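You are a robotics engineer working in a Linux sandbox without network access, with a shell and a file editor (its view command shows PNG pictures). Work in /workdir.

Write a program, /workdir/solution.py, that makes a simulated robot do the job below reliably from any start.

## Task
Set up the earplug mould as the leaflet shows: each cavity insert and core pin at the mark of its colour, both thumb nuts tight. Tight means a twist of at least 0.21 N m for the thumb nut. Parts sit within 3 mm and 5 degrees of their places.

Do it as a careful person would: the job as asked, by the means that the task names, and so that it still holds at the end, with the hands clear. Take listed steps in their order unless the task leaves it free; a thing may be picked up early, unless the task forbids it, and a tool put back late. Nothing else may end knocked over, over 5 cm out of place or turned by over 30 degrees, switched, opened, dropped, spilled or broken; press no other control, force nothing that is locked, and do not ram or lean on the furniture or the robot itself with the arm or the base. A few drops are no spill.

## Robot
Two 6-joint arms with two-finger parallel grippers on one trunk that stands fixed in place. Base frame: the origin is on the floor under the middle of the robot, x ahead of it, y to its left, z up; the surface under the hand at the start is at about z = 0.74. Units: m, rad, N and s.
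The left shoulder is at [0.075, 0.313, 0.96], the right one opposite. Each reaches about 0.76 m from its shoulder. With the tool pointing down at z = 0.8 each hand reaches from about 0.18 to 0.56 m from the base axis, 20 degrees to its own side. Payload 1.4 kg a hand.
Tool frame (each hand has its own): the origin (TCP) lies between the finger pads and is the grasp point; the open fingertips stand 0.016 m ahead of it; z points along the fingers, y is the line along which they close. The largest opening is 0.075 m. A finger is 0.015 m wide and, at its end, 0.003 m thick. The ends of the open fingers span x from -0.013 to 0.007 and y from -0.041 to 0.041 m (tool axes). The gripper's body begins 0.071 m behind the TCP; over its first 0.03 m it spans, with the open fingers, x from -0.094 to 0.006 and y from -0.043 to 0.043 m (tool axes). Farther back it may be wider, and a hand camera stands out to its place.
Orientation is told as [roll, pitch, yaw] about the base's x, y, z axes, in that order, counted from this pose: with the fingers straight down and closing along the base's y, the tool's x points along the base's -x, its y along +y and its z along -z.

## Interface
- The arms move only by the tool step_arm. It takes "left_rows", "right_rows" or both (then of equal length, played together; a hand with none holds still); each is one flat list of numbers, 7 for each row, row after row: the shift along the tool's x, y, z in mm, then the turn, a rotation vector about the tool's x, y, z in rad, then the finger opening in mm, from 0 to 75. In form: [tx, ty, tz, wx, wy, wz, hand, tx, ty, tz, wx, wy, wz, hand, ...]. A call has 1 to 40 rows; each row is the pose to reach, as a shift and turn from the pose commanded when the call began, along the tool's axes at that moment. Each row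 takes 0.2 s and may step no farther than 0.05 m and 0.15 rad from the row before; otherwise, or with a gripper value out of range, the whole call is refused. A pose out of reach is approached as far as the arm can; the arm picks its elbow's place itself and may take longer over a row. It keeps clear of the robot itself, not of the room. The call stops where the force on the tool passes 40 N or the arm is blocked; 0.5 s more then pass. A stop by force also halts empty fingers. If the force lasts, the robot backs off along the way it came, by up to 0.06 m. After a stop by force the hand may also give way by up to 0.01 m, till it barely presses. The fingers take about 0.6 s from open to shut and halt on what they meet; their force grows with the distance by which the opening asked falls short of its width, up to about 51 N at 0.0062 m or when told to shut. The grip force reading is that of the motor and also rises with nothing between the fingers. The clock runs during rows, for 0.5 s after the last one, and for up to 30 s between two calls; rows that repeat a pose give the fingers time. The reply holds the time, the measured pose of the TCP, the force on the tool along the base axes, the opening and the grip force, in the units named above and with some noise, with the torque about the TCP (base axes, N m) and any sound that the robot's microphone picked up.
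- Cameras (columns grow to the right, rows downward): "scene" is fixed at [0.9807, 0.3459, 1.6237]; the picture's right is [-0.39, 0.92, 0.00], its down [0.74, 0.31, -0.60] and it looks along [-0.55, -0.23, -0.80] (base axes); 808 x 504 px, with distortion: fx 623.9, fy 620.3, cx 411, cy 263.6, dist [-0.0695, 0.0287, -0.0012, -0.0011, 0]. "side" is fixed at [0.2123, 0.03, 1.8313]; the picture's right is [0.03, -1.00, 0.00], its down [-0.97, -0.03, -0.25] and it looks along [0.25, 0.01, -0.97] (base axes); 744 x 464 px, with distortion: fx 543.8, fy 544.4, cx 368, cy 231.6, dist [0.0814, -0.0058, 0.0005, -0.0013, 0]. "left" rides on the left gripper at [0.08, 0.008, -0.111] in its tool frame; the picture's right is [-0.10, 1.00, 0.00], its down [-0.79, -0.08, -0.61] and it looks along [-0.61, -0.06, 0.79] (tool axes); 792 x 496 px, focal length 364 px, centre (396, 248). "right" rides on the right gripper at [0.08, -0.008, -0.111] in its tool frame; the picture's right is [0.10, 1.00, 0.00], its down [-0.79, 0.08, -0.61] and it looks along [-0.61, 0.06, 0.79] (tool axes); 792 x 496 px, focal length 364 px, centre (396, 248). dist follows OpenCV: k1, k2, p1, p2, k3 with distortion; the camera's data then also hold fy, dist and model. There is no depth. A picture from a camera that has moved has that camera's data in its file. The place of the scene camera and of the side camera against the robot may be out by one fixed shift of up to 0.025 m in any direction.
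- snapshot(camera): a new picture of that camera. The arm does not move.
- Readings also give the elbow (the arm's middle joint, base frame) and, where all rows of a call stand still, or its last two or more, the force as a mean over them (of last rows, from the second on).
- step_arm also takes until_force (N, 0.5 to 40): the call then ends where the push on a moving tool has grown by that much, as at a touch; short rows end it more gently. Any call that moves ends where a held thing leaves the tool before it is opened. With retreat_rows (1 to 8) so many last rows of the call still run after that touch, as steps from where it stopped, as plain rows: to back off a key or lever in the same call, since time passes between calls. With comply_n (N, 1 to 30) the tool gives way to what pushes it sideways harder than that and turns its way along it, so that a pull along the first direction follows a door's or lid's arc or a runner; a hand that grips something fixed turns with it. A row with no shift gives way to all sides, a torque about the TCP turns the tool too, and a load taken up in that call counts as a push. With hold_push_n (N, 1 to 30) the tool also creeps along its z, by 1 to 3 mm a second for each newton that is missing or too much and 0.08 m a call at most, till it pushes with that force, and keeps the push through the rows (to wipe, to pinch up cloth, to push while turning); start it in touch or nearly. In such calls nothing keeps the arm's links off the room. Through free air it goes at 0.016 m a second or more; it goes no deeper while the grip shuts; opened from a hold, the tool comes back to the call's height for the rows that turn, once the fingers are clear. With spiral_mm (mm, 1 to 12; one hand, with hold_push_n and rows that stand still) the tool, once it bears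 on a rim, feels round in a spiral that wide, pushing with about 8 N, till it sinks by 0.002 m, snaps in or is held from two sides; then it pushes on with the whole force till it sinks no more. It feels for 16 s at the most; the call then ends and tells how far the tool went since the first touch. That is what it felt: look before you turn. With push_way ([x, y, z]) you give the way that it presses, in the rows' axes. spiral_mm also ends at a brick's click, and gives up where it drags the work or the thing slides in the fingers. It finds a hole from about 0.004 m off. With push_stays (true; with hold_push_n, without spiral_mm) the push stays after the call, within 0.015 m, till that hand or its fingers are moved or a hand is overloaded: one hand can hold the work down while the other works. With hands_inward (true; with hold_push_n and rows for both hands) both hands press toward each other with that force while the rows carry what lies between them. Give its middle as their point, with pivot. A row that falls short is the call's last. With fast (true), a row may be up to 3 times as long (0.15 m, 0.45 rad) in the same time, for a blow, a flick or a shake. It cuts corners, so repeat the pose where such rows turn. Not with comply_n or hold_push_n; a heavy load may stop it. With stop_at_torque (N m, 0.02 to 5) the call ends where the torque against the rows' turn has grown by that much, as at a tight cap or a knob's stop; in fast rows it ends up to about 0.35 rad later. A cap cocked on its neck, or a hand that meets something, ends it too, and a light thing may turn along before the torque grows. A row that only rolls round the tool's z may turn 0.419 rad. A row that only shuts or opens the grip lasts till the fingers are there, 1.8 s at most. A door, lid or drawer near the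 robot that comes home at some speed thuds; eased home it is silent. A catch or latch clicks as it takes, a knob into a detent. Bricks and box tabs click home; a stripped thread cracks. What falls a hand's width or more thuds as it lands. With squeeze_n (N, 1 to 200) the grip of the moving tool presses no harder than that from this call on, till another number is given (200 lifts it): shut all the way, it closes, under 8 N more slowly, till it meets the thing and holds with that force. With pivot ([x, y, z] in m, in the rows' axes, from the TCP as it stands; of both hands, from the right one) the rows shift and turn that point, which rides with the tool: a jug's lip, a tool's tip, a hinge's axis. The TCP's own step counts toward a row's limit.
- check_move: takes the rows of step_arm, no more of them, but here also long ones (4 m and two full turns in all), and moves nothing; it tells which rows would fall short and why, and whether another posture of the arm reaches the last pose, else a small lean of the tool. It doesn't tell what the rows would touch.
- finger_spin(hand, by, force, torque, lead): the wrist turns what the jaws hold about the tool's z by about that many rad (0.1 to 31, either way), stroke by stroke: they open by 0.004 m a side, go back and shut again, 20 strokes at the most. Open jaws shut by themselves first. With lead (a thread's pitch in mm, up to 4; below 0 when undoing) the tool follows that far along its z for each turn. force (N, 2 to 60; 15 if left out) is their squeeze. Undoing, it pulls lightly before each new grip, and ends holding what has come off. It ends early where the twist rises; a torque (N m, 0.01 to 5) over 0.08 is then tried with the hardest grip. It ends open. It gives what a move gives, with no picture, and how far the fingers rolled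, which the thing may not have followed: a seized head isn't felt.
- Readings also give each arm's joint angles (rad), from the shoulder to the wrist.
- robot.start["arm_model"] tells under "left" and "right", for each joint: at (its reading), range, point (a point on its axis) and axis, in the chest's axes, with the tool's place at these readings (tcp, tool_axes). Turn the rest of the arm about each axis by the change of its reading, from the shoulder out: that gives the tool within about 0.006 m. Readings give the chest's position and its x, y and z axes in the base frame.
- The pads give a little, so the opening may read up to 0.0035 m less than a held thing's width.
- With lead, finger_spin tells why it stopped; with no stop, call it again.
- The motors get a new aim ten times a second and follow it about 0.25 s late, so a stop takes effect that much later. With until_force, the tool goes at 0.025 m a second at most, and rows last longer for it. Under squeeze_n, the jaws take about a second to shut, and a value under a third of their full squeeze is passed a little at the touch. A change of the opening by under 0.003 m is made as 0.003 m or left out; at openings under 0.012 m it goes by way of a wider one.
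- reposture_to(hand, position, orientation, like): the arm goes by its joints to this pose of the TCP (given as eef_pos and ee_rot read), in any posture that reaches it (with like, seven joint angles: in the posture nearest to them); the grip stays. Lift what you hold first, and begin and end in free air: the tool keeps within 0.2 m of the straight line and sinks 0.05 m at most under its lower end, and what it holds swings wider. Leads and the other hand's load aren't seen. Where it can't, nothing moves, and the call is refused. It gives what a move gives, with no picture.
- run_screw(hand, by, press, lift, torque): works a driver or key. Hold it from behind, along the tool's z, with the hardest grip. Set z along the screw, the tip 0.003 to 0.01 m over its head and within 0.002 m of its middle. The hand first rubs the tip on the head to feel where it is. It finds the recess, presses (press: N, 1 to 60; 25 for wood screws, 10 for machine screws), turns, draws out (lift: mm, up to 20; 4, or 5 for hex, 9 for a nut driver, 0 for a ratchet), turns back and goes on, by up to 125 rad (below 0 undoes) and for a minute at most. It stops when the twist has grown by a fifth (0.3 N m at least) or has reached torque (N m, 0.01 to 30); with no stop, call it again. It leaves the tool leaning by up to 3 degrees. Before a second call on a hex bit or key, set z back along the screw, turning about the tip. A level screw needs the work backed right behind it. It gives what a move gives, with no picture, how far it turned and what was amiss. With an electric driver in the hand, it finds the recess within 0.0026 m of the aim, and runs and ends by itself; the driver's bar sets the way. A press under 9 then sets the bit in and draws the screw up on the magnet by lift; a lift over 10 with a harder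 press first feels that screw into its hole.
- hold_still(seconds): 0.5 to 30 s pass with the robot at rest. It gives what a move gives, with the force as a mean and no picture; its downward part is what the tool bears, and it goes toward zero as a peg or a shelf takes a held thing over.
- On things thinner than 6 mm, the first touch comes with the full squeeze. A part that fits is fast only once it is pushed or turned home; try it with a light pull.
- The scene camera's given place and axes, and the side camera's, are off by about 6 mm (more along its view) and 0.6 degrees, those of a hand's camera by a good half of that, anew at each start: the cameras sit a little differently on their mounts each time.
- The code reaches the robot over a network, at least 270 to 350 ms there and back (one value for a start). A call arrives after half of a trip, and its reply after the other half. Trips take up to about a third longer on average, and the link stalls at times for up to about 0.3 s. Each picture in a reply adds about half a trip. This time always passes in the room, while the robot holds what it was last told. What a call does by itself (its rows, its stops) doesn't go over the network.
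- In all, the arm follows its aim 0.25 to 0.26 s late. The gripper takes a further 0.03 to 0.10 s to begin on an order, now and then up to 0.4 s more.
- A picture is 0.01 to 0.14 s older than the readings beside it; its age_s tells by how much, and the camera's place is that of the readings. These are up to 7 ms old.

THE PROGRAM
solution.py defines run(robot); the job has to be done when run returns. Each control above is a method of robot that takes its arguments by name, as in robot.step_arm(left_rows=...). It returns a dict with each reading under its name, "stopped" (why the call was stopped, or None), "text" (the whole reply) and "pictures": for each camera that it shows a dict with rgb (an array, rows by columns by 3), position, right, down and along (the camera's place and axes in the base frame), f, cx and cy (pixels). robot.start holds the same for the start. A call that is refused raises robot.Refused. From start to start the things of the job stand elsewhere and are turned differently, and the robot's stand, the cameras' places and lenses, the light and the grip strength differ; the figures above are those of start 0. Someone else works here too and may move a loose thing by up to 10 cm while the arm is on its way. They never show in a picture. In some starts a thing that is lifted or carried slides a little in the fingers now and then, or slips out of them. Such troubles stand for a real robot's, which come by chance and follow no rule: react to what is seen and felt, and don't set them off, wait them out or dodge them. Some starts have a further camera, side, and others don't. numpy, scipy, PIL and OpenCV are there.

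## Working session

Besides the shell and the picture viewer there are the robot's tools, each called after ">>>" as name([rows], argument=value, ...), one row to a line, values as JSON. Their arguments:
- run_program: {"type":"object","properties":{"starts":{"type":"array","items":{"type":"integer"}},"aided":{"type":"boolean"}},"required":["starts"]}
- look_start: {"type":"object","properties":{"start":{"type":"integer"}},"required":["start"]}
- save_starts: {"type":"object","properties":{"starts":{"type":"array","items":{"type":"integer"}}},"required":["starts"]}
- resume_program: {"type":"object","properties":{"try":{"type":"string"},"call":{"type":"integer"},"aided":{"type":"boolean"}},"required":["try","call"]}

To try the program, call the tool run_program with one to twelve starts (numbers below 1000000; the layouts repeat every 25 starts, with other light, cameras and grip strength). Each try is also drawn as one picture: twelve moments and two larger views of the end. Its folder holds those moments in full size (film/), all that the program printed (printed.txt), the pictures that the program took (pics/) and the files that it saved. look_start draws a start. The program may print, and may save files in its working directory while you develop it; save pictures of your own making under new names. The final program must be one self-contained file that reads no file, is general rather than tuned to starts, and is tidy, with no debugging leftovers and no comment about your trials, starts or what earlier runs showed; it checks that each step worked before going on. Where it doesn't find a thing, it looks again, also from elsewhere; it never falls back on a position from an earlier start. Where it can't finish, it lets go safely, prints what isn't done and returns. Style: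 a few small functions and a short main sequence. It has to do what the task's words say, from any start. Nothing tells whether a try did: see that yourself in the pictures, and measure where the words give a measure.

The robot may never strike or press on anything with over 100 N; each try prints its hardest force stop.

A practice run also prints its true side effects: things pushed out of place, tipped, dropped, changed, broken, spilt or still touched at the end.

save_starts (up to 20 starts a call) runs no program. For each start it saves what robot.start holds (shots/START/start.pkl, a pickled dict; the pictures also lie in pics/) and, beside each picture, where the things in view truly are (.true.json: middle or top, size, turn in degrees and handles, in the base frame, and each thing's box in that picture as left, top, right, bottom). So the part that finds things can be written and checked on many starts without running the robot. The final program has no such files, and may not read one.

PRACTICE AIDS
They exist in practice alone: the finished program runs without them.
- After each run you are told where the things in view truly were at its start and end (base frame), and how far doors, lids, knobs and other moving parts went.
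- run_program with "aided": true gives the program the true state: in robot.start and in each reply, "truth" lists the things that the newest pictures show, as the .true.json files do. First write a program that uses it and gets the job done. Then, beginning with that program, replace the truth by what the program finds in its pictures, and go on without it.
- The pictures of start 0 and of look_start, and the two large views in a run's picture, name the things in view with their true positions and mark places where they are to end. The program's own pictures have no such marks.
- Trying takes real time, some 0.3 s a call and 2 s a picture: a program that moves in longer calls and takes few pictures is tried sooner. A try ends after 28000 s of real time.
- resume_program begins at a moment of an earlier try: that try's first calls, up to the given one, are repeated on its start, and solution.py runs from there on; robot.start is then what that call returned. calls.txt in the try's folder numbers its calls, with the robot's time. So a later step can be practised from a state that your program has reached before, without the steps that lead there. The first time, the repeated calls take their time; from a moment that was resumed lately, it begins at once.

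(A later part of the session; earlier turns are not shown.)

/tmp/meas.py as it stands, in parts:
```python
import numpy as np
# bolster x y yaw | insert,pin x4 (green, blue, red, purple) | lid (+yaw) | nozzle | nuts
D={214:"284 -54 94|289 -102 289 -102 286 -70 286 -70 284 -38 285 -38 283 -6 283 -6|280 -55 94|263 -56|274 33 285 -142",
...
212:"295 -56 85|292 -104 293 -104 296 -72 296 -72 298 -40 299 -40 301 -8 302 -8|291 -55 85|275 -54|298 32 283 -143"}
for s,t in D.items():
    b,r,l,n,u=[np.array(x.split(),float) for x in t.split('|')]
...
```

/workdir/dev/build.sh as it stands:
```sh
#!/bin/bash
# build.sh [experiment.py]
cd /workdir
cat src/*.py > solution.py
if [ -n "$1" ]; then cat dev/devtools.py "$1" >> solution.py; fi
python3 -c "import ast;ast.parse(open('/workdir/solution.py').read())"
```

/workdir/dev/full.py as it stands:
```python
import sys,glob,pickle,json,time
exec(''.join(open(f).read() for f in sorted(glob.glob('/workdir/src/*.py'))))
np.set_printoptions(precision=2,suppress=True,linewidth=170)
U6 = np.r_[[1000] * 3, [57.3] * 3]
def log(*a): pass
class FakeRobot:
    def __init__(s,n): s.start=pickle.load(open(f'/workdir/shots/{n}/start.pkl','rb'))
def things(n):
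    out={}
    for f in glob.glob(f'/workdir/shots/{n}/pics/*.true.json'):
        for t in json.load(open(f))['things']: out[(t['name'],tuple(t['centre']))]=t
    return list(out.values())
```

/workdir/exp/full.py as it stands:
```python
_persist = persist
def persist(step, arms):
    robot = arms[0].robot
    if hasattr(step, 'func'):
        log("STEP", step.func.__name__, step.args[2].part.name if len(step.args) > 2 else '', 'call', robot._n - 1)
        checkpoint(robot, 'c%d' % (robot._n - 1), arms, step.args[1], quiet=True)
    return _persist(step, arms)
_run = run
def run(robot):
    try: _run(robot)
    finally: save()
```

View /workdir/view/a.png

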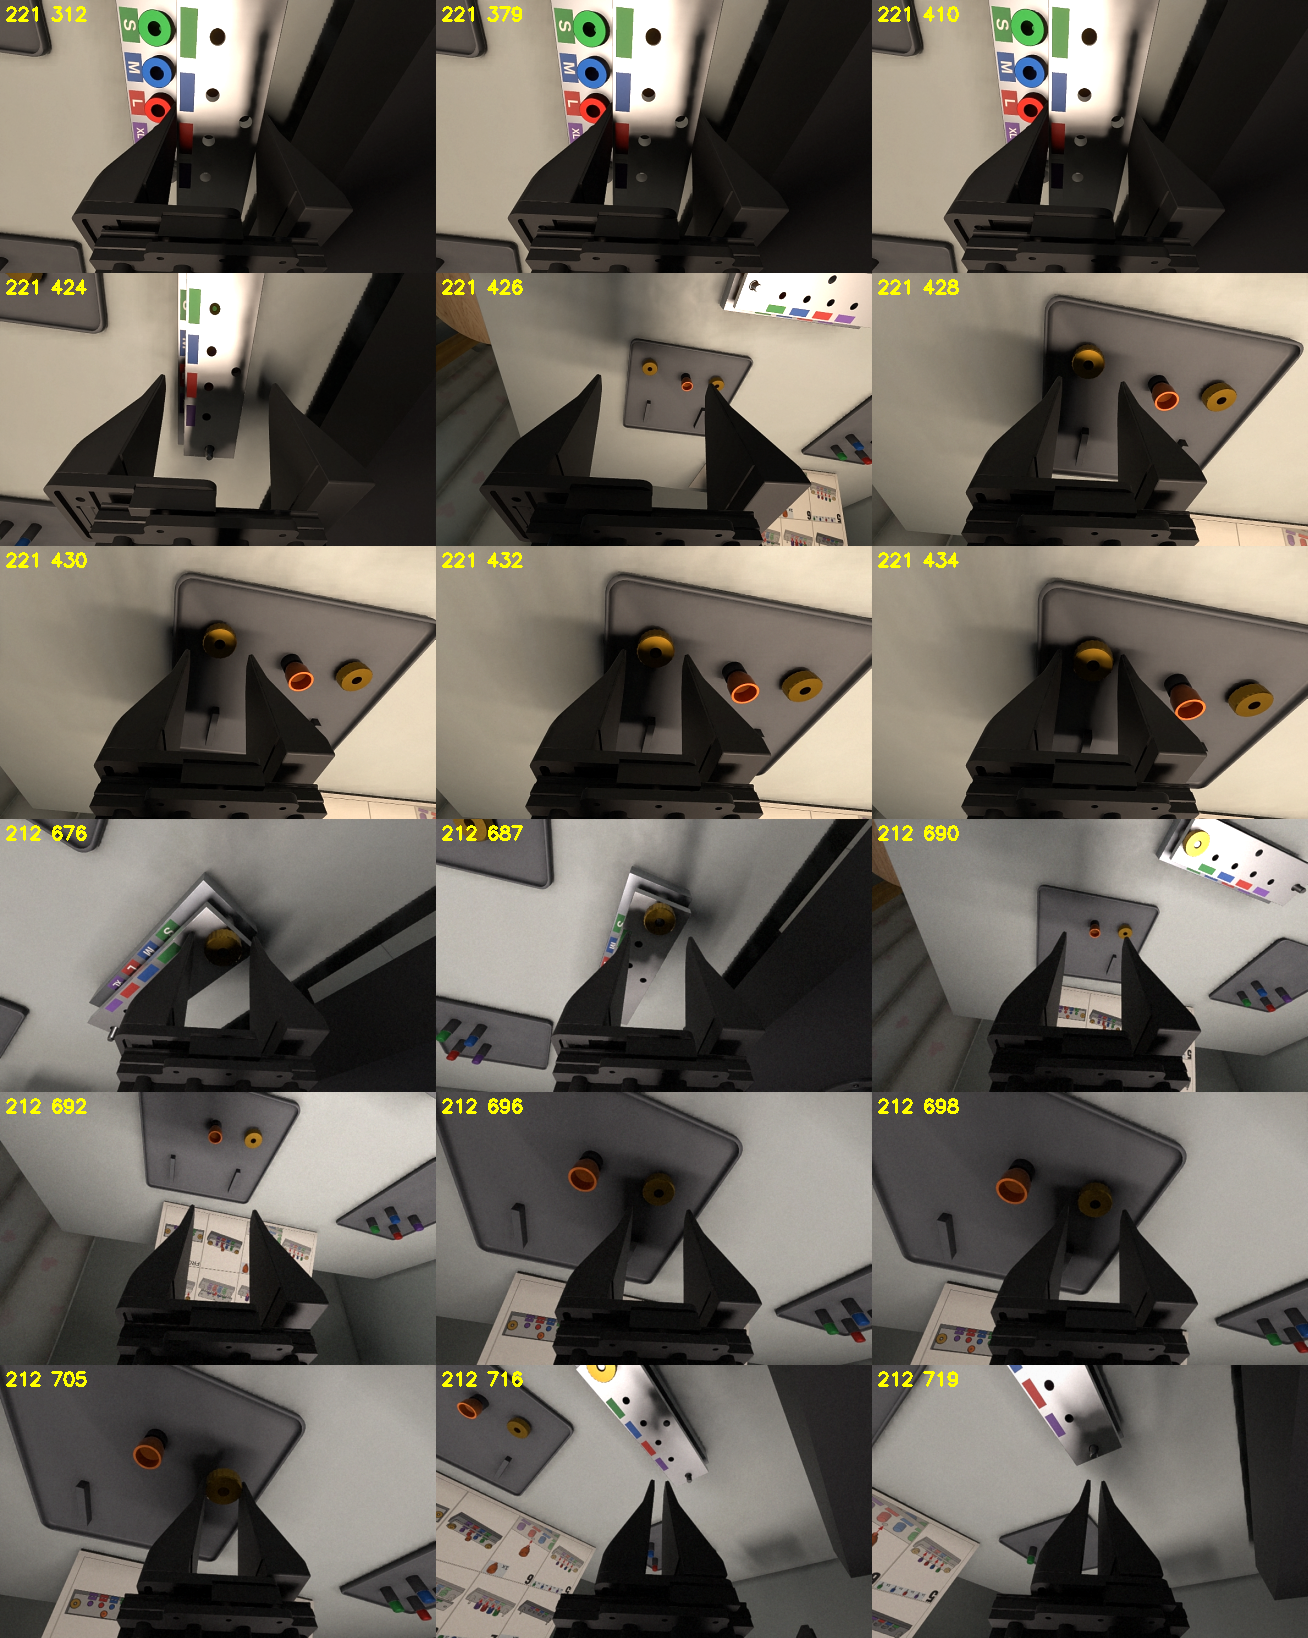

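>>> run_program(starts=[300,301,303,304,305,308,309,311,315,317])

```text
start 300: the program ran to its end; ended at 1837 s after 929 calls; force stops 0; side effects: none; picture: runs/062_start300/film.png
truly, at the start (base frame, m): mould bolster middle [0.492, 0.081, 0.773], turned -145.0 degrees; cavity insert middle [0.457, 0.294, 0.758], turned -96.0 degrees; core pin middle [0.575, 0.267, 0.764], turned -96.0 degrees; cavity insert middle [0.466, 0.39, 0.758], turned -96.0 degrees; core pin middle [0.53, 0.271, 0.764], turned -96.0 degrees; cavity insert middle [0.452, 0.246, 0.758], turned -96.0 degrees; core pin middle [0.583, 0.346, 0.764], turned -96.0 degrees; cavity insert middle [0.462, 0.342, 0.758], turned -96.0 degrees; core pin middle [0.538, 0.351, 0.764], turned -96.0 degrees; mould lid plate middle [0.566, -0.146, 0.761], turned -92.0 degrees; filling nozzle middle [0.466, -0.143, 0.76], turned -92.0 degrees; thumb nut middle [0.468, -0.083, 0.752], turned -92.0 degrees; thumb nut middle [0.463, -0.23, 0.752], turned -58.0 degrees; plate tray middle [0.516, -0.144, 0.748], turned -92.0 degrees; insert tray middle [0.514, 0.313, 0.754], turned -96.0 degrees
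truly, at the end (base frame, m): mould bolster middle [0.268, -0.056, 0.773], turned -86.0 degrees; cavity insert middle [0.263, -0.008, 0.768], turned -179.0 degrees; core pin middle [0.263, -0.008, 0.788], turned 173.0 degrees; cavity insert middle [0.265, -0.04, 0.768], turned -167.0 degrees; core pin middle [0.265, -0.04, 0.788], turned -151.0 degrees; cavity insert middle [0.267, -0.072, 0.768], turned -140.0 degrees; core pin middle [0.267, -0.072, 0.788], turned 166.0 degrees; cavity insert middle [0.269, -0.104, 0.768], turned -155.0 degrees; core pin middle [0.269, -0.104, 0.788], turned 165.0 degrees; mould lid plate middle [0.272, -0.055, 0.787], turned -86.0 degrees; filling nozzle middle [0.289, -0.054, 0.798], turned -163.0 degrees; thumb nut middle [0.278, -0.143, 0.8], turned -123.0 degrees; thumb nut middle [0.266, 0.032, 0.8], turned -55.0 degrees; insert tray middle [0.514, 0.313, 0.754], turned -96.0 degrees; plate tray middle [0.516, -0.144, 0.748], turned -92.0 degrees
thumb nut tight: the wrist reads 0.47 N m
thumb nut tight: the wrist reads 0.47 N m
the mould is set up

start 301: the program ran to its end; ended at 1803 s after 919 calls; force stops 0; side effects: none; picture: runs/062_start301/film.png
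truly, at the start (base frame, m): mould bolster middle [0.47, -0.013, 0.773], turned 40.0 degrees; cavity insert middle [0.459, 0.212, 0.758], turned -86.0 degrees; core pin middle [0.58, 0.204, 0.764], turned -86.0 degrees; cavity insert middle [0.453, 0.308, 0.758], turned -86.0 degrees; core pin middle [0.535, 0.201, 0.764], turned -86.0 degrees; cavity insert middle [0.462, 0.165, 0.758], turned -86.0 degrees; core pin middle [0.575, 0.284, 0.764], turned -86.0 degrees; cavity insert middle [0.456, 0.26, 0.758], turned -86.0 degrees; core pin middle [0.53, 0.281, 0.764], turned -86.0 degrees; mould lid plate middle [0.569, -0.244, 0.761], turned -91.0 degrees; filling nozzle middle [0.469, -0.242, 0.76], turned -91.0 degrees; thumb nut middle [0.47, -0.182, 0.752], turned -91.0 degrees; thumb nut middle [0.443, -0.333, 0.752], turned 15.0 degrees; plate tray middle [0.519, -0.243, 0.748], turned -91.0 degrees; insert tray middle [0.513, 0.24, 0.754], turned -86.0 degrees
truly, at the end (base frame, m): mould bolster middle [0.307, -0.001, 0.773], turned 92.0 degrees; cavity insert middle [0.311, -0.049, 0.768], turned -28.0 degrees; core pin middle [0.31, -0.05, 0.788], turned 130.0 degrees; cavity insert middle [0.31, -0.018, 0.768], turned -159.0 degrees; core pin middle [0.31, -0.018, 0.788], turned -157.0 degrees; cavity insert middle [0.309, 0.014, 0.768], turned -127.0 degrees; core pin middle [0.309, 0.014, 0.788], turned 158.0 degrees; cavity insert middle [0.308, 0.046, 0.768], turned -166.0 degrees; core pin middle [0.308, 0.046, 0.788], turned -168.0 degrees; mould lid plate middle [0.303, -0.002, 0.787], turned 92.0 degrees; filling nozzle middle [0.287, -0.002, 0.798], turned 31.0 degrees; thumb nut middle [0.3, 0.086, 0.8], turned -92.0 degrees; thumb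 nut middle [0.306, -0.09, 0.8], turned 41.0 degrees; plate tray middle [0.519, -0.242, 0.748], turned -91.0 degrees; insert tray middle [0.513, 0.24, 0.754], turned -86.0 degrees
trouble: the right arm stopped in row 3 (right hand): the arm was blocked; the commanded pose is now the measured one
trouble: the fingers missed the thumb nut
thumb nut tight: the wrist reads 0.50 N m
thumb nut tight: the wrist reads 0.46 N m
the mould is set up

start 303: the program ran to its end; ended at 1864 s after 927 calls; force stops 0; side effects: none; picture: runs/062_start303/film.png
truly, at the start (base frame, m): mould bolster middle [0.462, -0.029, 0.773], turned -126.0 degrees; cavity insert middle [0.46, 0.216, 0.758], turned -95.0 degrees; core pin middle [0.578, 0.19, 0.764], turned -95.0 degrees; cavity insert middle [0.467, 0.312, 0.758], turned -95.0 degrees; core pin middle [0.533, 0.194, 0.764], turned -95.0 degrees; cavity insert middle [0.456, 0.168, 0.758], turned -95.0 degrees; core pin middle [0.584, 0.27, 0.764], turned -95.0 degrees; cavity insert middle [0.464, 0.264, 0.758], turned -95.0 degrees; core pin middle [0.54, 0.274, 0.764], turned -95.0 degrees; mould lid plate middle [0.57, -0.265, 0.761], turned -90.0 degrees; filling nozzle middle [0.47, -0.265, 0.76], turned -90.0 degrees; thumb nut middle [0.47, -0.205, 0.752], turned -90.0 degrees; thumb nut middle [0.317, -0.31, 0.748], turned -39.0 degrees; plate tray middle [0.52, -0.265, 0.748], turned -90.0 degrees; insert tray middle [0.516, 0.235, 0.754], turned -95.0 degrees
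truly, at the end (base frame, m): mould bolster middle [0.301, -0.008, 0.773], turned -95.0 degrees; cavity insert middle [0.303, 0.04, 0.768], turned -59.0 degrees; core pin middle [0.304, 0.04, 0.788], turned 141.0 degrees; cavity insert middle [0.3, 0.008, 0.768], turned -156.0 degrees; core pin middle [0.301, 0.008, 0.788], turned -164.0 degrees; cavity insert middle [0.298, -0.024, 0.768], turned -142.0 degrees; core pin middle [0.298, -0.024, 0.788], turned -147.0 degrees; cavity insert middle [0.295, -0.056, 0.768], turned -158.0 degrees; core pin middle [0.296, -0.056, 0.788], turned -136.0 degrees; mould lid plate middle [0.305, -0.008, 0.787], turned -95.0 degrees; filling nozzle middle [0.323, -0.01, 0.798], turned 24.0 degrees; thumb nut middle [0.312, 0.079, 0.8], turned -102.0 degrees; thumb nut middle [0.298, -0.096, 0.8], turned -35.0 degrees; insert tray middle [0.517, 0.235, 0.754], turned -95.0 degrees; plate tray middle [0.52, -0.265, 0.748], turned -90.0 degrees
thumb nut tight: the wrist reads 0.53 N m
thumb nut tight: the wrist reads 0.50 N m
the mould is set up

start 304: the program ran to its end; ended at 1845 s after 932 calls; force stops 0; side effects: none; picture: runs/062_start304/film.png
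truly, at the start (base frame, m): mould bolster middle [0.548, 0.047, 0.773], turned -97.0 degrees; cavity insert middle [0.465, 0.261, 0.758], turned -90.0 degrees; core pin middle [0.585, 0.245, 0.764], turned -90.0 degrees; cavity insert middle [0.465, 0.357, 0.758], turned -90.0 degrees; core pin middle [0.54, 0.245, 0.764], turned -90.0 degrees; cavity insert middle [0.465, 0.213, 0.758], turned -90.0 degrees; core pin middle [0.585, 0.325, 0.764], turned -90.0 degrees; cavity insert middle [0.465, 0.309, 0.758], turned -90.0 degrees; core pin middle [0.54, 0.325, 0.764], turned -90.0 degrees; mould lid plate middle [0.57, -0.215, 0.761], turned -90.0 degrees; filling nozzle middle [0.47, -0.215, 0.76], turned -90.0 degrees; thumb nut middle [0.47, -0.155, 0.752], turned -90.0 degrees; thumb nut middle [0.489, -0.336, 0.75], turned -119.0 degrees; plate tray middle [0.52, -0.215, 0.748], turned -90.0 degrees; insert tray middle [0.52, 0.285, 0.754], turned -90.0 degrees
truly, at the end (base frame, m): mould bolster middle [0.303, -0.051, 0.773], turned -85.0 degrees; cavity insert middle [0.296, -0.003, 0.768], turned -48.0 degrees; core pin middle [0.297, -0.004, 0.788], turned -156.0 degrees; cavity insert middle [0.299, -0.035, 0.768], turned 173.0 degrees; core pin middle [0.3, -0.035, 0.788], turned -117.0 degrees; cavity insert middle [0.302, -0.067, 0.768], turned -125.0 degrees; core pin middle [0.302, -0.067, 0.788], turned -140.0 degrees; cavity insert middle [0.305, -0.099, 0.768], turned -150.0 degrees; core pin middle [0.305, -0.099, 0.788], turned -142.0 degrees; mould lid plate middle [0.307, -0.05, 0.787], turned -85.0 degrees; filling nozzle middle [0.323, -0.049, 0.798], turned -90.0 degrees; thumb nut middle [0.298, 0.037, 0.8], turned -97.0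 degrees; thumb nut middle [0.315, -0.138, 0.8], turned -99.0 degrees; insert tray middle [0.52, 0.285, 0.754], turned -90.0 degrees; plate tray middle [0.52, -0.215, 0.748], turned -90.0 degrees
thumb nut tight: the wrist reads 0.45 N m
thumb nut tight: the wrist reads 0.45 N m
the mould is set up

start 305: the program ran to its end; ended at 1795 s after 933 calls; force stops 0; side effects: none; picture: runs/062_start305/film.png
truly, at the start (base frame, m): mould bolster middle [0.499, -0.023, 0.773], turned 4.0 degrees; cavity insert middle [0.464, 0.183, 0.758], turned -89.0 degrees; core pin middle [0.584, 0.17, 0.764], turned -89.0 degrees; cavity insert middle [0.461, 0.278, 0.758], turned -89.0 degrees; core pin middle [0.539, 0.168, 0.764], turned -89.0 degrees; cavity insert middle [0.465, 0.135, 0.758], turned -89.0 degrees; core pin middle [0.582, 0.249, 0.764], turned -89.0 degrees; cavity insert middle [0.462, 0.231, 0.758], turned -89.0 degrees; core pin middle [0.537, 0.248, 0.764], turned -89.0 degrees; mould lid plate middle [0.556, -0.252, 0.761], turned -80.0 degrees; filling nozzle middle [0.457, -0.269, 0.76], turned -80.0 degrees; thumb nut middle [0.447, -0.21, 0.752], turned -80.0 degrees; thumb nut middle [0.468, -0.328, 0.752], turned -80.0 degrees; plate tray middle [0.507, -0.26, 0.748], turned -80.0 degrees; insert tray middle [0.518, 0.208, 0.754], turned -89.0 degrees
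truly, at the end (base frame, m): mould bolster middle [0.288, -0.036, 0.773], turned 87.0 degrees; cavity insert middle [0.287, -0.085, 0.768], turned -151.0 degrees; core pin middle [0.288, -0.084, 0.788], turned -143.0 degrees; cavity insert middle [0.289, -0.052, 0.768], turned -42.0 degrees; core pin middle [0.289, -0.053, 0.788], turned -150.0 degrees; cavity insert middle [0.291, -0.02, 0.768], turned -141.0 degrees; core pin middle [0.291, -0.02, 0.788], turned -35.0 degrees; cavity insert middle [0.292, 0.012, 0.768], turned 170.0 degrees; core pin middle [0.293, 0.011, 0.788], turned -171.0 degrees; mould lid plate middle [0.284, -0.036, 0.787], turned 87.0 degrees; filling nozzle middle [0.267, -0.035, 0.798], turned 36.0 degrees; thumb nut middle [0.28, -0.124, 0.8], turned -89.0 degrees; thumb nut middle [0.289, 0.052, 0.8], turned -65.0 degrees; plate tray middle [0.507, -0.26, 0.748], turned -80.0 degrees; insert tray middle [0.518, 0.208, 0.754], turned -89.0 degrees
thumb nut tight: the wrist reads 0.47 N m
thumb nut tight: the wrist reads 0.55 N m
the mould is set up

start 308: the program ran to its end; ended at 1721 s after 882 calls; force stops 0; side effects: none; picture: runs/062_start308/film.png
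truly, at the start (base frame, m): mould bolster middle [0.505, -0.093, 0.773], turned -16.0 degrees; cavity insert middle [0.457, 0.09, 0.758], turned -83.0 degrees; core pin middle [0.578, 0.088, 0.764], turned -83.0 degrees; cavity insert middle [0.446, 0.186, 0.758], turned -83.0 degrees; core pin middle [0.533, 0.083, 0.764], turned -83.0 degrees; cavity insert middle [0.463, 0.042, 0.758], turned -83.0 degrees; core pin middle [0.569, 0.167, 0.764], turned -83.0 degrees; cavity insert middle [0.452, 0.138, 0.758], turned -83.0 degrees; core pin middle [0.524, 0.162, 0.764], turned -83.0 degrees; mould lid plate middle [0.533, -0.355, 0.761], turned -91.0 degrees; filling nozzle middle [0.433, -0.354, 0.76], turned -91.0 degrees; thumb nut middle [0.433, -0.294, 0.752], turned -91.0 degrees; thumb nut middle [0.482, -0.516, 0.748], turned -114.0 degrees; plate tray middle [0.483, -0.354, 0.748], turned -91.0 degrees; insert tray middle [0.509, 0.12, 0.754], turned -83.0 degrees
truly, at the end (base frame, m): mould bolster middle [0.391, -0.074, 0.773], turned -23.0 degrees; cavity insert middle [0.346, -0.057, 0.768], turned -157.0 degrees; core pin middle [0.346, -0.057, 0.788], turned -122.0 degrees; cavity insert middle [0.376, -0.069, 0.768], turned -99.0 degrees; core pin middle [0.376, -0.07, 0.788], turned -79.0 degrees; cavity insert middle [0.405, -0.082, 0.768], turned -89.0 degrees; core pin middle [0.405, -0.082, 0.788], turned -129.0 degrees; cavity insert middle [0.435, -0.094, 0.768], turned -99.0 degrees; core pin middle [0.434, -0.095, 0.788], turned -105.0 degrees; mould lid plate middle [0.392, -0.07, 0.787], turned -23.0 degrees; filling nozzle middle [0.4, -0.055, 0.798], turned -15.0 degrees; thumb nut middle [0.312, -0.035, 0.8], turned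 -69.0 degrees; thumb nut middle [0.474, -0.104, 0.8], turned -83.0 degrees; plate tray middle [0.483, -0.355, 0.748], turned -91.0 degrees; insert tray middle [0.509, 0.12, 0.754], turned -83.0 degrees
thumb nut tight: the wrist reads 0.49 N m
thumb nut tight: the wrist reads 0.46 N m
the mould is set up

start 309: the program ran to its end; ended at 1777 s after 903 calls; force stops 0; side effects: none; picture: runs/062_start309/film.png
truly, at the start (base frame, m): mould bolster middle [0.488, 0.033, 0.773], turned 48.0 degrees; cavity insert middle [0.449, 0.243, 0.758], turned -92.0 degrees; core pin middle [0.569, 0.223, 0.764], turned -92.0 degrees; cavity insert middle [0.453, 0.339, 0.758], turned -92.0 degrees; core pin middle [0.524, 0.225, 0.764], turned -92.0 degrees; cavity insert middle [0.448, 0.195, 0.758], turned -92.0 degrees; core pin middle [0.571, 0.303, 0.764], turned -92.0 degrees; cavity insert middle [0.451, 0.291, 0.758], turned -92.0 degrees; core pin middle [0.526, 0.305, 0.764], turned -92.0 degrees; mould lid plate middle [0.558, -0.229, 0.761], turned -98.0 degrees; filling nozzle middle [0.459, -0.214, 0.76], turned -99.0 degrees; thumb nut middle [0.468, -0.155, 0.752], turned -99.0 degrees; thumb nut middle [0.439, -0.332, 0.75], turned 150.0 degrees; plate tray middle [0.509, -0.221, 0.748], turned -99.0 degrees; insert tray middle [0.505, 0.265, 0.754], turned -92.0 degrees
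truly, at the end (base frame, m): mould bolster middle [0.293, -0.058, 0.773], turned 98.0 degrees; cavity insert middle [0.302, -0.106, 0.768], turned -123.0 degrees; core pin middle [0.302, -0.106, 0.788], turned -132.0 degrees; cavity insert middle [0.297, -0.074, 0.768], turned -164.0 degrees; core pin middle [0.298, -0.074, 0.788], turned -119.0 degrees; cavity insert middle [0.293, -0.042, 0.768], turned -143.0 degrees; core pin middle [0.294, -0.043, 0.788], turned 132.0 degrees; cavity insert middle [0.289, -0.01, 0.768], turned -174.0 degrees; core pin middle [0.29, -0.011, 0.788], turned -166.0 degrees; mould lid plate middle [0.29, -0.059, 0.787], turned 98.0 degrees; filling nozzle middle [0.273, -0.061, 0.798], turned 25.0 degrees; thumb nut middle [0.301, -0.146, 0.8], turned -110.0 degrees; thumb nut middle [0.278, 0.029, 0.8], turned 176.0 degrees; insert tray middle [0.505, 0.266, 0.754], turned -92.0 degrees; plate tray middle [0.509, -0.221, 0.748], turned -99.0 degrees
thumb nut tight: the wrist reads 0.50 N m
thumb nut tight: the wrist reads 0.49 N m
the mould is set up

start 311: the program ran to its end; ended at 2006 s after 1024 calls; force stops 0; side effects: none; picture: runs/062_start311/film.png
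truly, at the start (base frame, m): mould bolster middle [0.56, 0.091, 0.773], turned -174.0 degrees; cavity insert middle [0.453, 0.268, 0.758], turned -91.0 degrees; core pin middle [0.572, 0.25, 0.764], turned -91.0 degrees; cavity insert middle [0.455, 0.364, 0.758], turned -91.0 degrees; core pin middle [0.527, 0.251, 0.764], turned -91.0 degrees; cavity insert middle [0.452, 0.221, 0.758], turned -91.0 degrees; core pin middle [0.574, 0.33, 0.764], turned -91.0 degrees; cavity insert middle [0.454, 0.316, 0.758], turned -91.0 degrees; core pin middle [0.529, 0.331, 0.764], turned -91.0 degrees; mould lid plate middle [0.55, -0.217, 0.761], turned -94.0 degrees; filling nozzle middle [0.45, -0.21, 0.76], turned -94.0 degrees; thumb nut middle [0.454, -0.15, 0.752], turned -94.0 degrees; thumb nut middle [0.421, -0.255, 0.752], turned -155.0 degrees; plate tray middle [0.5, -0.213, 0.748], turned -94.0 degrees; insert tray middle [0.508, 0.291, 0.754], turned -91.0 degrees
truly, at the end (base frame, m): mould bolster middle [0.303, -0.049, 0.773], turned -83.0 degrees; cavity insert middle [0.295, -0.002, 0.768], turned -172.0 degrees; core pin middle [0.296, -0.002, 0.788], turned 149.0 degrees; cavity insert middle [0.299, -0.034, 0.768], turned 134.0 degrees; core pin middle [0.3, -0.033, 0.788], turned 151.0 degrees; cavity insert middle [0.303, -0.065, 0.768], turned -137.0 degrees; core pin middle [0.303, -0.065, 0.788], turned -132.0 degrees; cavity insert middle [0.307, -0.097, 0.768], turned -153.0 degrees; core pin middle [0.307, -0.097, 0.788], turned -144.0 degrees; mould lid plate middle [0.307, -0.049, 0.787], turned -83.0 degrees; filling nozzle middle [0.324, -0.047, 0.798], turned 72.0 degrees; thumb nut middle [0.296, 0.039, 0.8], turned -101.0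 degrees; thumb nut middle [0.317, -0.136, 0.8], turned -139.0 degrees; insert tray middle [0.508, 0.291, 0.754], turned -91.0 degrees; plate tray middle [0.5, -0.213, 0.748], turned -94.0 degrees
thumb nut tight: the wrist reads 0.47 N m
thumb nut tight: the wrist reads 0.47 N m
trouble: the right arm fell short
trouble: the nozzle is not down in its place
the mould is set up

start 315: the program ran to its end; ended at 1874 s after 928 calls; force stops 0; side effects: none; picture: runs/062_start315/film.png
truly, at the start (base frame, m): mould bolster middle [0.545, 0.064, 0.773], turned 32.0 degrees; cavity insert middle [0.445, 0.251, 0.758], turned -89.0 degrees; core pin middle [0.566, 0.237, 0.764], turned -89.0 degrees; cavity insert middle [0.443, 0.347, 0.758], turned -89.0 degrees; core pin middle [0.521, 0.236, 0.764], turned -89.0 degrees; cavity insert middle [0.447, 0.203, 0.758], turned -89.0 degrees; core pin middle [0.564, 0.317, 0.764], turned -89.0 degrees; cavity insert middle [0.444, 0.299, 0.758], turned -89.0 degrees; core pin middle [0.519, 0.316, 0.764], turned -89.0 degrees; mould lid plate middle [0.57, -0.215, 0.761], turned -90.0 degrees; filling nozzle middle [0.47, -0.215, 0.76], turned -90.0 degrees; thumb nut middle [0.47, -0.155, 0.752], turned -90.0 degrees; thumb nut middle [0.475, -0.294, 0.752], turned 29.0 degrees; plate tray middle [0.52, -0.215, 0.748], turned -90.0 degrees; insert tray middle [0.5, 0.276, 0.754], turned -89.0 degrees
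truly, at the end (base frame, m): mould bolster middle [0.305, -0.049, 0.773], turned 95.0 degrees; cavity insert middle [0.311, -0.097, 0.768], turned -109.0 degrees; core pin middle [0.312, -0.098, 0.788], turned -150.0 degrees; cavity insert middle [0.308, -0.066, 0.768], turned 164.0 degrees; core pin middle [0.309, -0.065, 0.788], turned 143.0 degrees; cavity insert middle [0.305, -0.034, 0.768], turned -159.0 degrees; core pin middle [0.306, -0.034, 0.788], turned -175.0 degrees; cavity insert middle [0.303, -0.002, 0.768], turned -170.0 degrees; core pin middle [0.303, -0.002, 0.788], turned -173.0 degrees; mould lid plate middle [0.301, -0.05, 0.787], turned 95.0 degrees; filling nozzle middle [0.284, -0.052, 0.798], turned 27.0 degrees; thumb nut middle [0.309, -0.137, 0.8], turned -98.0 degrees; thumb nut middle [0.293, 0.038, 0.8], turned -44.0 degrees; insert tray middle [0.5, 0.276, 0.754], turned -89.0 degrees; plate tray middle [0.52, -0.215, 0.748], turned -90.0 degrees
thumb nut tight: the wrist reads 0.45 N m
thumb nut tight: the wrist reads 0.46 N m
the mould is set up

start 317: the program ran to its end; ended at 1963 s after 950 calls; force stops 0; side effects: none; picture: runs/062_start317/film.png
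truly, at the start (base frame, m): mould bolster middle [0.526, 0.044, 0.773], turned 144.0 degrees; cavity insert middle [0.465, 0.261, 0.758], turned -90.0 degrees; core pin middle [0.585, 0.245, 0.764], turned -90.0 degrees; cavity insert middle [0.465, 0.357, 0.758], turned -90.0 degrees; core pin middle [0.54, 0.245, 0.764], turned -90.0 degrees; cavity insert middle [0.465, 0.213, 0.758], turned -90.0 degrees; core pin middle [0.585, 0.325, 0.764], turned -90.0 degrees; cavity insert middle [0.465, 0.309, 0.758], turned -90.0 degrees; core pin middle [0.54, 0.325, 0.764], turned -90.0 degrees; mould lid plate middle [0.52, -0.185, 0.761], turned -86.0 degrees; filling nozzle middle [0.42, -0.191, 0.76], turned -86.0 degrees; thumb nut middle [0.416, -0.131, 0.752], turned -86.0 degrees; thumb nut middle [0.424, -0.311, 0.75], turned 70.0 degrees; plate tray middle [0.47, -0.188, 0.748], turned -87.0 degrees; insert tray middle [0.52, 0.285, 0.754], turned -90.0 degrees
truly, at the end (base frame, m): mould bolster middle [0.3, -0.052, 0.773], turned 98.0 degrees; cavity insert middle [0.308, -0.1, 0.768], turned -104.0 degrees; core pin middle [0.308, -0.1, 0.788], turned -143.0 degrees; cavity insert middle [0.304, -0.068, 0.768], turned -156.0 degrees; core pin middle [0.304, -0.068, 0.788], turned 119.0 degrees; cavity insert middle [0.3, -0.036, 0.768], turned -163.0 degrees; core pin middle [0.299, -0.037, 0.788], turned -169.0 degrees; cavity insert middle [0.295, -0.005, 0.768], turned -175.0 degrees; core pin middle [0.295, -0.004, 0.788], turned 112.0 degrees; mould lid plate middle [0.296, -0.053, 0.787], turned 98.0 degrees; filling nozzle middle [0.279, -0.055, 0.798], turned 24.0 degrees; thumb nut middle [0.307, -0.14, 0.8], turned -101.0 degrees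; thumb nut middle [0.284, 0.035, 0.8], turned 97.0 degrees; insert tray middle [0.52, 0.285, 0.754], turned -90.0 degrees; plate tray middle [0.47, -0.188, 0.748], turned -87.0 degrees
thumb nut tight: the wrist reads 0.43 N m
thumb nut tight: the wrist reads 0.49 N m
the mould is set up
```

```bash
cd /workdir; python3 - <<'EOF'
s=open('/tmp/meas.py').read()
D='''D={300:"268 -56 -86|263 -8 263 -8 265 -40 265 -40 267 -72 267 -72 269 -104 269 -104|272 -55 -86|289 -54|278 -143 266 32",
301:"307 -1 92|311 -49 310 -50 310 -18 310 -18 309 14 309 14 308 46 308 46|303 -2 92|287 -2|300 86 306 -90",
303:"301 -8 -95|303 40 304 40 300 8 301 8 298 -24 298 -24 295 -56 296 -56|305 -8 -95|323 -10|312 79 298 -96",
304:"303 -51 -85|296 -3 297 -4 299 -35 300 -35 302 -67 302 -67 305 -99 305 -99|307 -50 -85|323 -49|298 37 315 -138",
305:"288 -36 87|287 -85 288 -84 289 -52 289 -53 291 -20 291 -20 292 12 293 11|284 -36 87|267 -35|280 -124 289 52",
308:"391 -74 -23|346 -57 346 -57 376 -69 376 -70 405 -82 405 -82 435 -94 434 -95|392 -70 -23|400 -55|312 -35 474 -104",
309:"293 -58 98|302 -106 302 -106 297 -74 298 -74 293 -42 294 -43 289 -10 290 -11|290 -59 98|273 -61|301 -146 278 29",
311:"303 -49 -83|295 -2 296 -2 299 -34 300 -33 303 -65 303 -65 307 -97 307 -97|307 -49 -83|324 -47|296 39 317 -136",
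315:"305 -49 95|311 -97 312 -98 308 -66 309 -65 305 -34 306 -34 303 -2 303 -2|301 -50 95|284 -52|309 -137 293 38",
317:"300 -52 98|308 -100 308 -100 304 -68 304 -68 300 -36 299 -37 295 -5 295 -4|296 -53 98|279 -55|307 -140 284 35"}
'''
exec('import numpy as np\n'+D+s[s.index('for s,t in'):])
EOF
grep -n reposture runs/062_start3{01,11}/calls.txt; cat > /tmp/l3.py <<'EOF'
import glob,cv2,numpy as np
run='runs/062_start311'
fs=sorted((f for f in glob.glob(run+'/pics/*.png') if f.endswith(('left.png','right.png'))),key=lambda f:int(f.split('/')[-1].split('_')[0]))
i=max(k for k,f in enumerate(fs) if f.endswith('left.png')); fs=fs[i+1:]; print(len(fs),[f.split('/')[-1][:-10] for f in fs])
ims=[]
for f in fs[5:]:
    im=cv2.resize(cv2.imread(f)[:400,100:700],None,fx=.42,fy=.42,interpolation=cv2.INTER_AREA)
    im=np.clip(im*(150/np.percentile(im,75)),0,255).astype(np.uint8).copy(); cv2.putText(im,f.split('/')[-1][:-10],(5,18),0,0.55,(0,255,255),2); ims.append(im)
while len(ims)%6: ims.append(ims[0]*0)
cv2.imwrite('view/a.png',np.vstack([np.hstack(ims[i:i+6]) for i in range(0,len(ims),6)]))
EOF
python3 /tmp/l3.py; cmp solution.py runs/062_start311/solution.py && echo same file
```

```text
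300 inserts/pins 0.4 lid 0.7 (0 deg) nozzle 0.5 nuts 0.5
301 inserts/pins 1.3 lid 0.9 (0 deg) nozzle 1.0 nuts 0.9
303 inserts/pins 1.2 lid 0.3 (0 deg) nozzle 1.1 nuts 0.7
304 inserts/pins 0.9 lid 0.7 (0 deg) nozzle 0.9 nuts 1.3
305 inserts/pins 1.1 lid 0.2 (0 deg) nozzle 0.1 nuts 0.7
308 inserts/pins 0.8 lid 0.6 (0 deg) nozzle 0.9 nuts 1.0
309 inserts/pins 1.9 lid 1.1 (0 deg) nozzle 0.8 nuts 1.3
311 inserts/pins 1.0 lid 0.5 (0 deg) nozzle 0.6 nuts 0.7
315 inserts/pins 1.6 lid 0.7 (0 deg) nozzle 1.2 nuts 0.5
317 inserts/pins 1.4 lid 0.4 (0 deg) nozzle 0.2 nuts 1.3
runs/062_start301/calls.txt:45:45 91.5 s reposture_to
runs/062_start301/calls.txt:49:49 98.1 s reposture_to
runs/062_start301/calls.txt:270:270 529.2 s reposture_to
runs/062_start301/calls.txt:274:274 536.1 s reposture_to
runs/062_start311/calls.txt:944:944 1860.0 s reposture_to
runs/062_start311/calls.txt:947:947 1864.7 s reposture_to
runs/062_start311/calls.txt:974:974 1909.9 s reposture_to
runs/062_start311/calls.txt:978:978 1915.6 s reposture_to
35 ['967', '969', '971', '973', '975', '982', '984', '986', '988', '990', '992', '1003', '1014', '1017', '1019', '1021', '1029', '1032', '1036', '1046', '1048', '1049', '1051', '1053', '1055', '1057', '1059', '1064', '1066', '1068', '1070', '1072', '1080', '1085', '1089']
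same file
```

View /workdir/view/a.png

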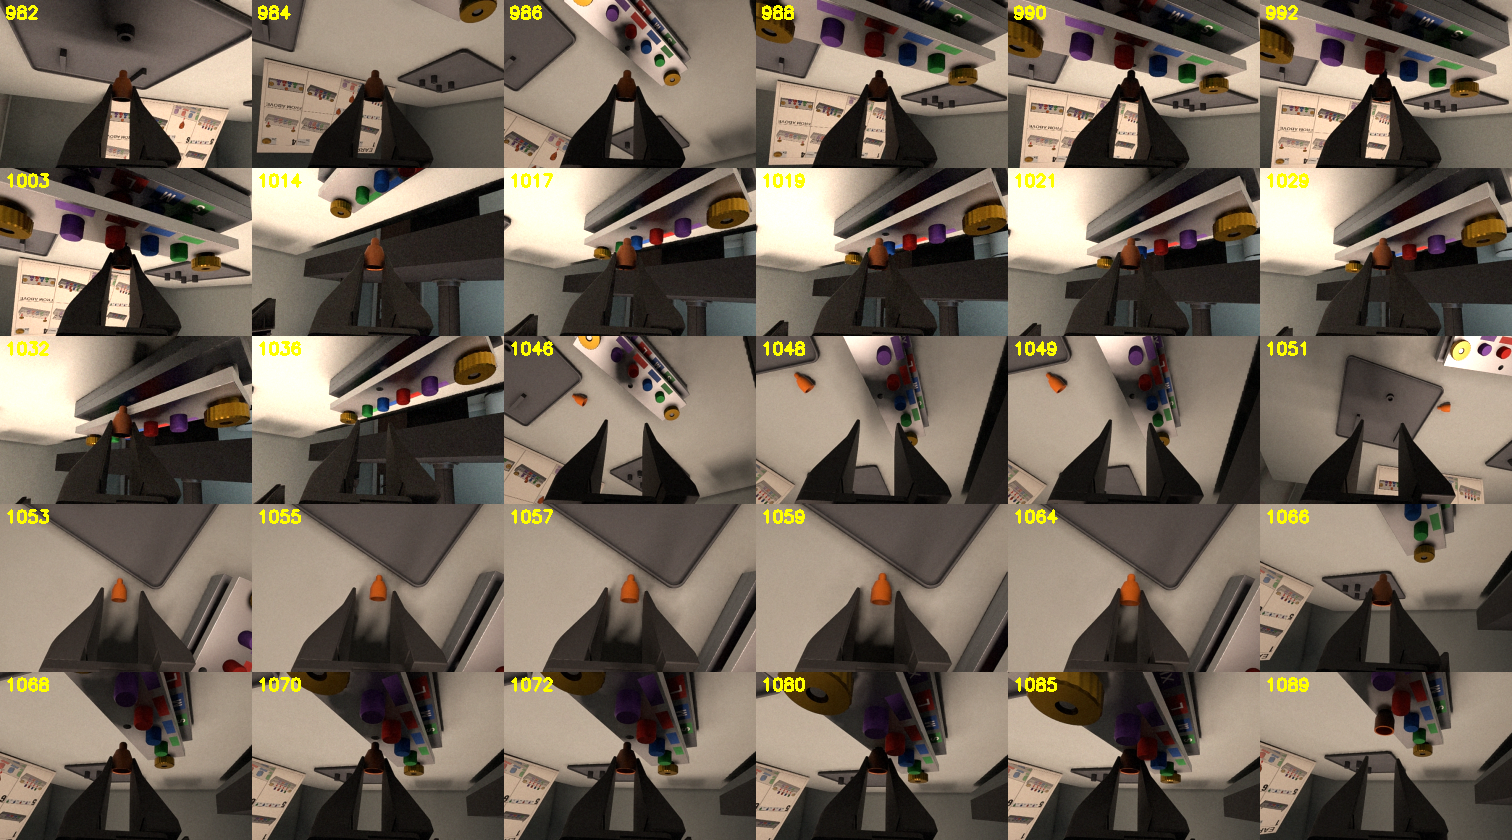

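```bash
cd /workdir; dev/build.sh exp/full.py
```

```text
(no output)
```

>>> run_program(starts=[311])

```text
start 311: the program ran to its end; ended at 1911 s after 967 calls; force stops 0; side effects: none; picture: runs/063_start311/film.png
truly, at the start (base frame, m): mould bolster middle [0.56, 0.091, 0.773], turned -174.0 degrees; cavity insert middle [0.453, 0.268, 0.758], turned -91.0 degrees; core pin middle [0.572, 0.25, 0.764], turned -91.0 degrees; cavity insert middle [0.455, 0.364, 0.758], turned -91.0 degrees; core pin middle [0.527, 0.251, 0.764], turned -91.0 degrees; cavity insert middle [0.452, 0.221, 0.758], turned -91.0 degrees; core pin middle [0.574, 0.33, 0.764], turned -91.0 degrees; cavity insert middle [0.454, 0.316, 0.758], turned -91.0 degrees; core pin middle [0.529, 0.331, 0.764], turned -91.0 degrees; mould lid plate middle [0.55, -0.217, 0.761], turned -94.0 degrees; filling nozzle middle [0.45, -0.21, 0.76], turned -94.0 degrees; thumb nut middle [0.454, -0.15, 0.752], turned -94.0 degrees; thumb nut middle [0.421, -0.255, 0.752], turned -155.0 degrees; plate tray middle [0.5, -0.213, 0.748], turned -94.0 degrees; insert tray middle [0.508, 0.291, 0.754], turned -91.0 degrees
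truly, at the end (base frame, m): mould bolster middle [0.303, -0.049, 0.773], turned -83.0 degrees; cavity insert middle [0.295, -0.002, 0.768], turned -132.0 degrees; core pin middle [0.295, -0.002, 0.788], turned 150.0 degrees; cavity insert middle [0.3, -0.034, 0.768], turned -145.0 degrees; core pin middle [0.299, -0.034, 0.788], turned -169.0 degrees; cavity insert middle [0.303, -0.066, 0.768], turned -127.0 degrees; core pin middle [0.304, -0.066, 0.788], turned 138.0 degrees; cavity insert middle [0.307, -0.098, 0.768], turned -152.0 degrees; core pin middle [0.308, -0.098, 0.788], turned -164.0 degrees; mould lid plate middle [0.307, -0.049, 0.787], turned -83.0 degrees; filling nozzle middle [0.324, -0.048, 0.798], turned 29.0 degrees; thumb nut middle [0.296, 0.038, 0.8], turned -101.0 degrees; thumb nut middle [0.318, -0.136, 0.8], turned -138.0 degrees; insert tray middle [0.508, 0.291, 0.754], turned -91.0 degrees; plate tray middle [0.5, -0.214, 0.748], turned -94.0 degrees
thumb nut tight: the wrist reads 0.49 N m
thumb nut tight: the wrist reads 0.44 N m
trouble: the right arm fell short
the mould is set up
```

```bash
cd /workdir; cp dev/final_061.py solution.py; awk '/STEP fit_part nozzle/{p=1} p' runs/063_start311/log.txt | grep -v -E "blob|near" | cut -c1-150 | sed -e 's/  */ /g' -e 's/\([0-9]\.[0-9][0-9]\)[0-9]\+/\1/g' | head -90
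```

```text
[201] STEP fit_part nozzle call 889
[202] plan nozzle [ 434.15 -219.95 742.05] [0. 0. 1.] clear 3.7 turn 0 slant 40 [ 0.63 0.13 -0.77]
[206] gripped 0.01
[207] held [ 0.95 0.12 -1.07 -0.04 0.59 0.03] 0.96
[207] place clear 0.00 turn -19.88 view 266 slant 41.88
[208] held [-0.03 0.03 0.07 -0.08 0.28 0.07] 0.94
[209] held [ 0.03 0. -0.02 -0.06 0.37 0.06] 0.98
[209] learn 15 1.1 [ 0.7 -0.09 -0.1 0.07 0.7 0.46] [-0.05 -2.35 12.13 48.08 50.61 34.81]
[210] held [-0. 0.01 0.07 -0.08 0.16 0.07] 0.94
[210] narrow 0.64 0.89
[210] track [-2.78 0.56 1.6 0.45 0.43 -0.35] 0.89 247
[210] at [ 1.62 -0.78 24.84]
[211] held [ 0.08 -0.01 0.1 0.01 0.36 -0.01] 0.96
[211] track [ 0.21 0.25 0.83 0.05 -0.16 0.05] 0.91 250
[211] at [ 1.18 -2.04 3.76]
[212] held [-0.08 0.02 -0.02 -0.05 -0.06 0.05] 0.94
[212] track [-0.08 -0.09 -0.12 -0.04 0.01 -0.01] 0.9 247
[212] at [1.36 0.09 2.91]
[212] trim 5 [0.19 0. 0. ]
[213] held [ 0.04 0.03 0.1 -0.05 0.3 0.05] 0.88
[213] track [-0.2 -0.2 -0.2 -0.03 0. 0.08] 0.93 243
[213] at [ 0.6 -0.53 -4.14]
[213] touch -4.14
[213] seek [ 0.6 -0.53 -4.14] 1.5
[213] STOP fell short 0.01 [ 0.3 -0.05 0.82] ["right hand out of reach, approached as far as the arm canrow 4 (row 4: the arm would meet the robot
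[213] TROUBLE the right arm fell short
[213] place clear 0.00 turn 90.48 view 148 slant 43.30
[214] held [ 0.19 -0.06 0.19 0.05 -0.13 -0.04] 0.92
[214] learn 16 1.4 [ 4.68 -6.53 -0.71 1.45 -2.53 -1.19] [-0.43 4.47 15.04 60.31 55.58 40.03]
[215] held [-0.11 -0.08 0.03 -0.01 -0.28 0.01] 0.96
[215] narrow 0.46 0.63
[215] track [-3.24 1.69 -0.4 -1.2 -0.24 1.76] 0.63 129
[215] at [ 4.64 6.76 29.28]
[216] held [-0.2 0.09 0.13 -0.07 -0.24 0.07] 0.96
[216] narrow 0.73 0.61
[216] track [ 1. 0.13 0.1 -0.14 -0.05 0.02] 0.73 138
[216] at [-0.65 0.9 7.17]
[217] held [-0.03 0.08 0.11 0.01 -0.13 -0.01] 0.96
[217] narrow 0.74 0.65
[217] track [ 0.06 0.32 -0.21 0.05 0.02 0.07] 0.74 136
[217] at [-0.9 1.77 3.03]
[217] trim 1 [0.12 0.16 0.01]
[218] held [-0.1 -0. 0.11 0.02 -0.06 -0.01] 0.98
[218] narrow 0.71 0.78
[218] track [-3.88 3.25 -2.09 0.25 0.86 -0.42] 0.78 130
[218] at [ 4.14 2.11 -0.67]
[218] touch -0.66
[218] seek [ 4.14 2.11 -0.67] 1.5
[219] held [ 0.03 -0.12 0.03 -0.11 0.03 0.1 ] 0.98
[219] track [-0.74 0.14 0.85 0.19 0.26 -0.12] 0.81 153
[219] at [ 3.64 4.46 23.11]
[220] held [-0.09 -0.02 0.07 -0.02 -0.07 0.02] 0.94
[220] track [ 0.82 0.36 -0.93 -0.07 -0.27 -0.09] 0.86 158
[220] at [0.91 0.39 6.34]
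[221] held [ 0.01 0.08 -0. 0.02 0.04 -0.02] 0.98
[221] track [-0.3 0.13 -0.28 0.03 -0.01 -0.12] 0.87 153
[221] at [0.12 1.67 2.84]
[221] trim 5 [0.08 0.13 0.01]
[222] held [-0.13 0.02 0.01 -0. -0.13 0. ] 0.98
[222] track [-0.52 -0.64 -0.32 -0.14 -0.01 0.03] 0.82 140
[222] at [-0.84 0.38 -0.28]
[222] touch -0.27
[222] seek [-0.84 0.38 -0.28] 1.5
[222] seek [-0.73 0.14 -0.78] 1.9
[222] seek [-0.63 0.22 -1.07] 2.1
[222] seek [-0.72 -0.26 -0.92] 2.5
[222] seek [ 0.65 -0.62 -7.32] 2.8
[222] down 0.49 -0.65
[222] down -0.65 -0.98
[223] held [ 0.09 0.13 0.09 0.01 0.09 -0.01] 1.0
[223] track [-0.3 0.19 -0.52 -0.05 -0.06 0.28] 0.86 132
[223] at [ 0.06 -0.86 -0.61]
[224] narrow 0.76 0.74
[224] track [ 0.31 -0.4 1.88 0.29 0.84 -0.05] 0.76 130
[224] seated [0.13 1.8 ]
```

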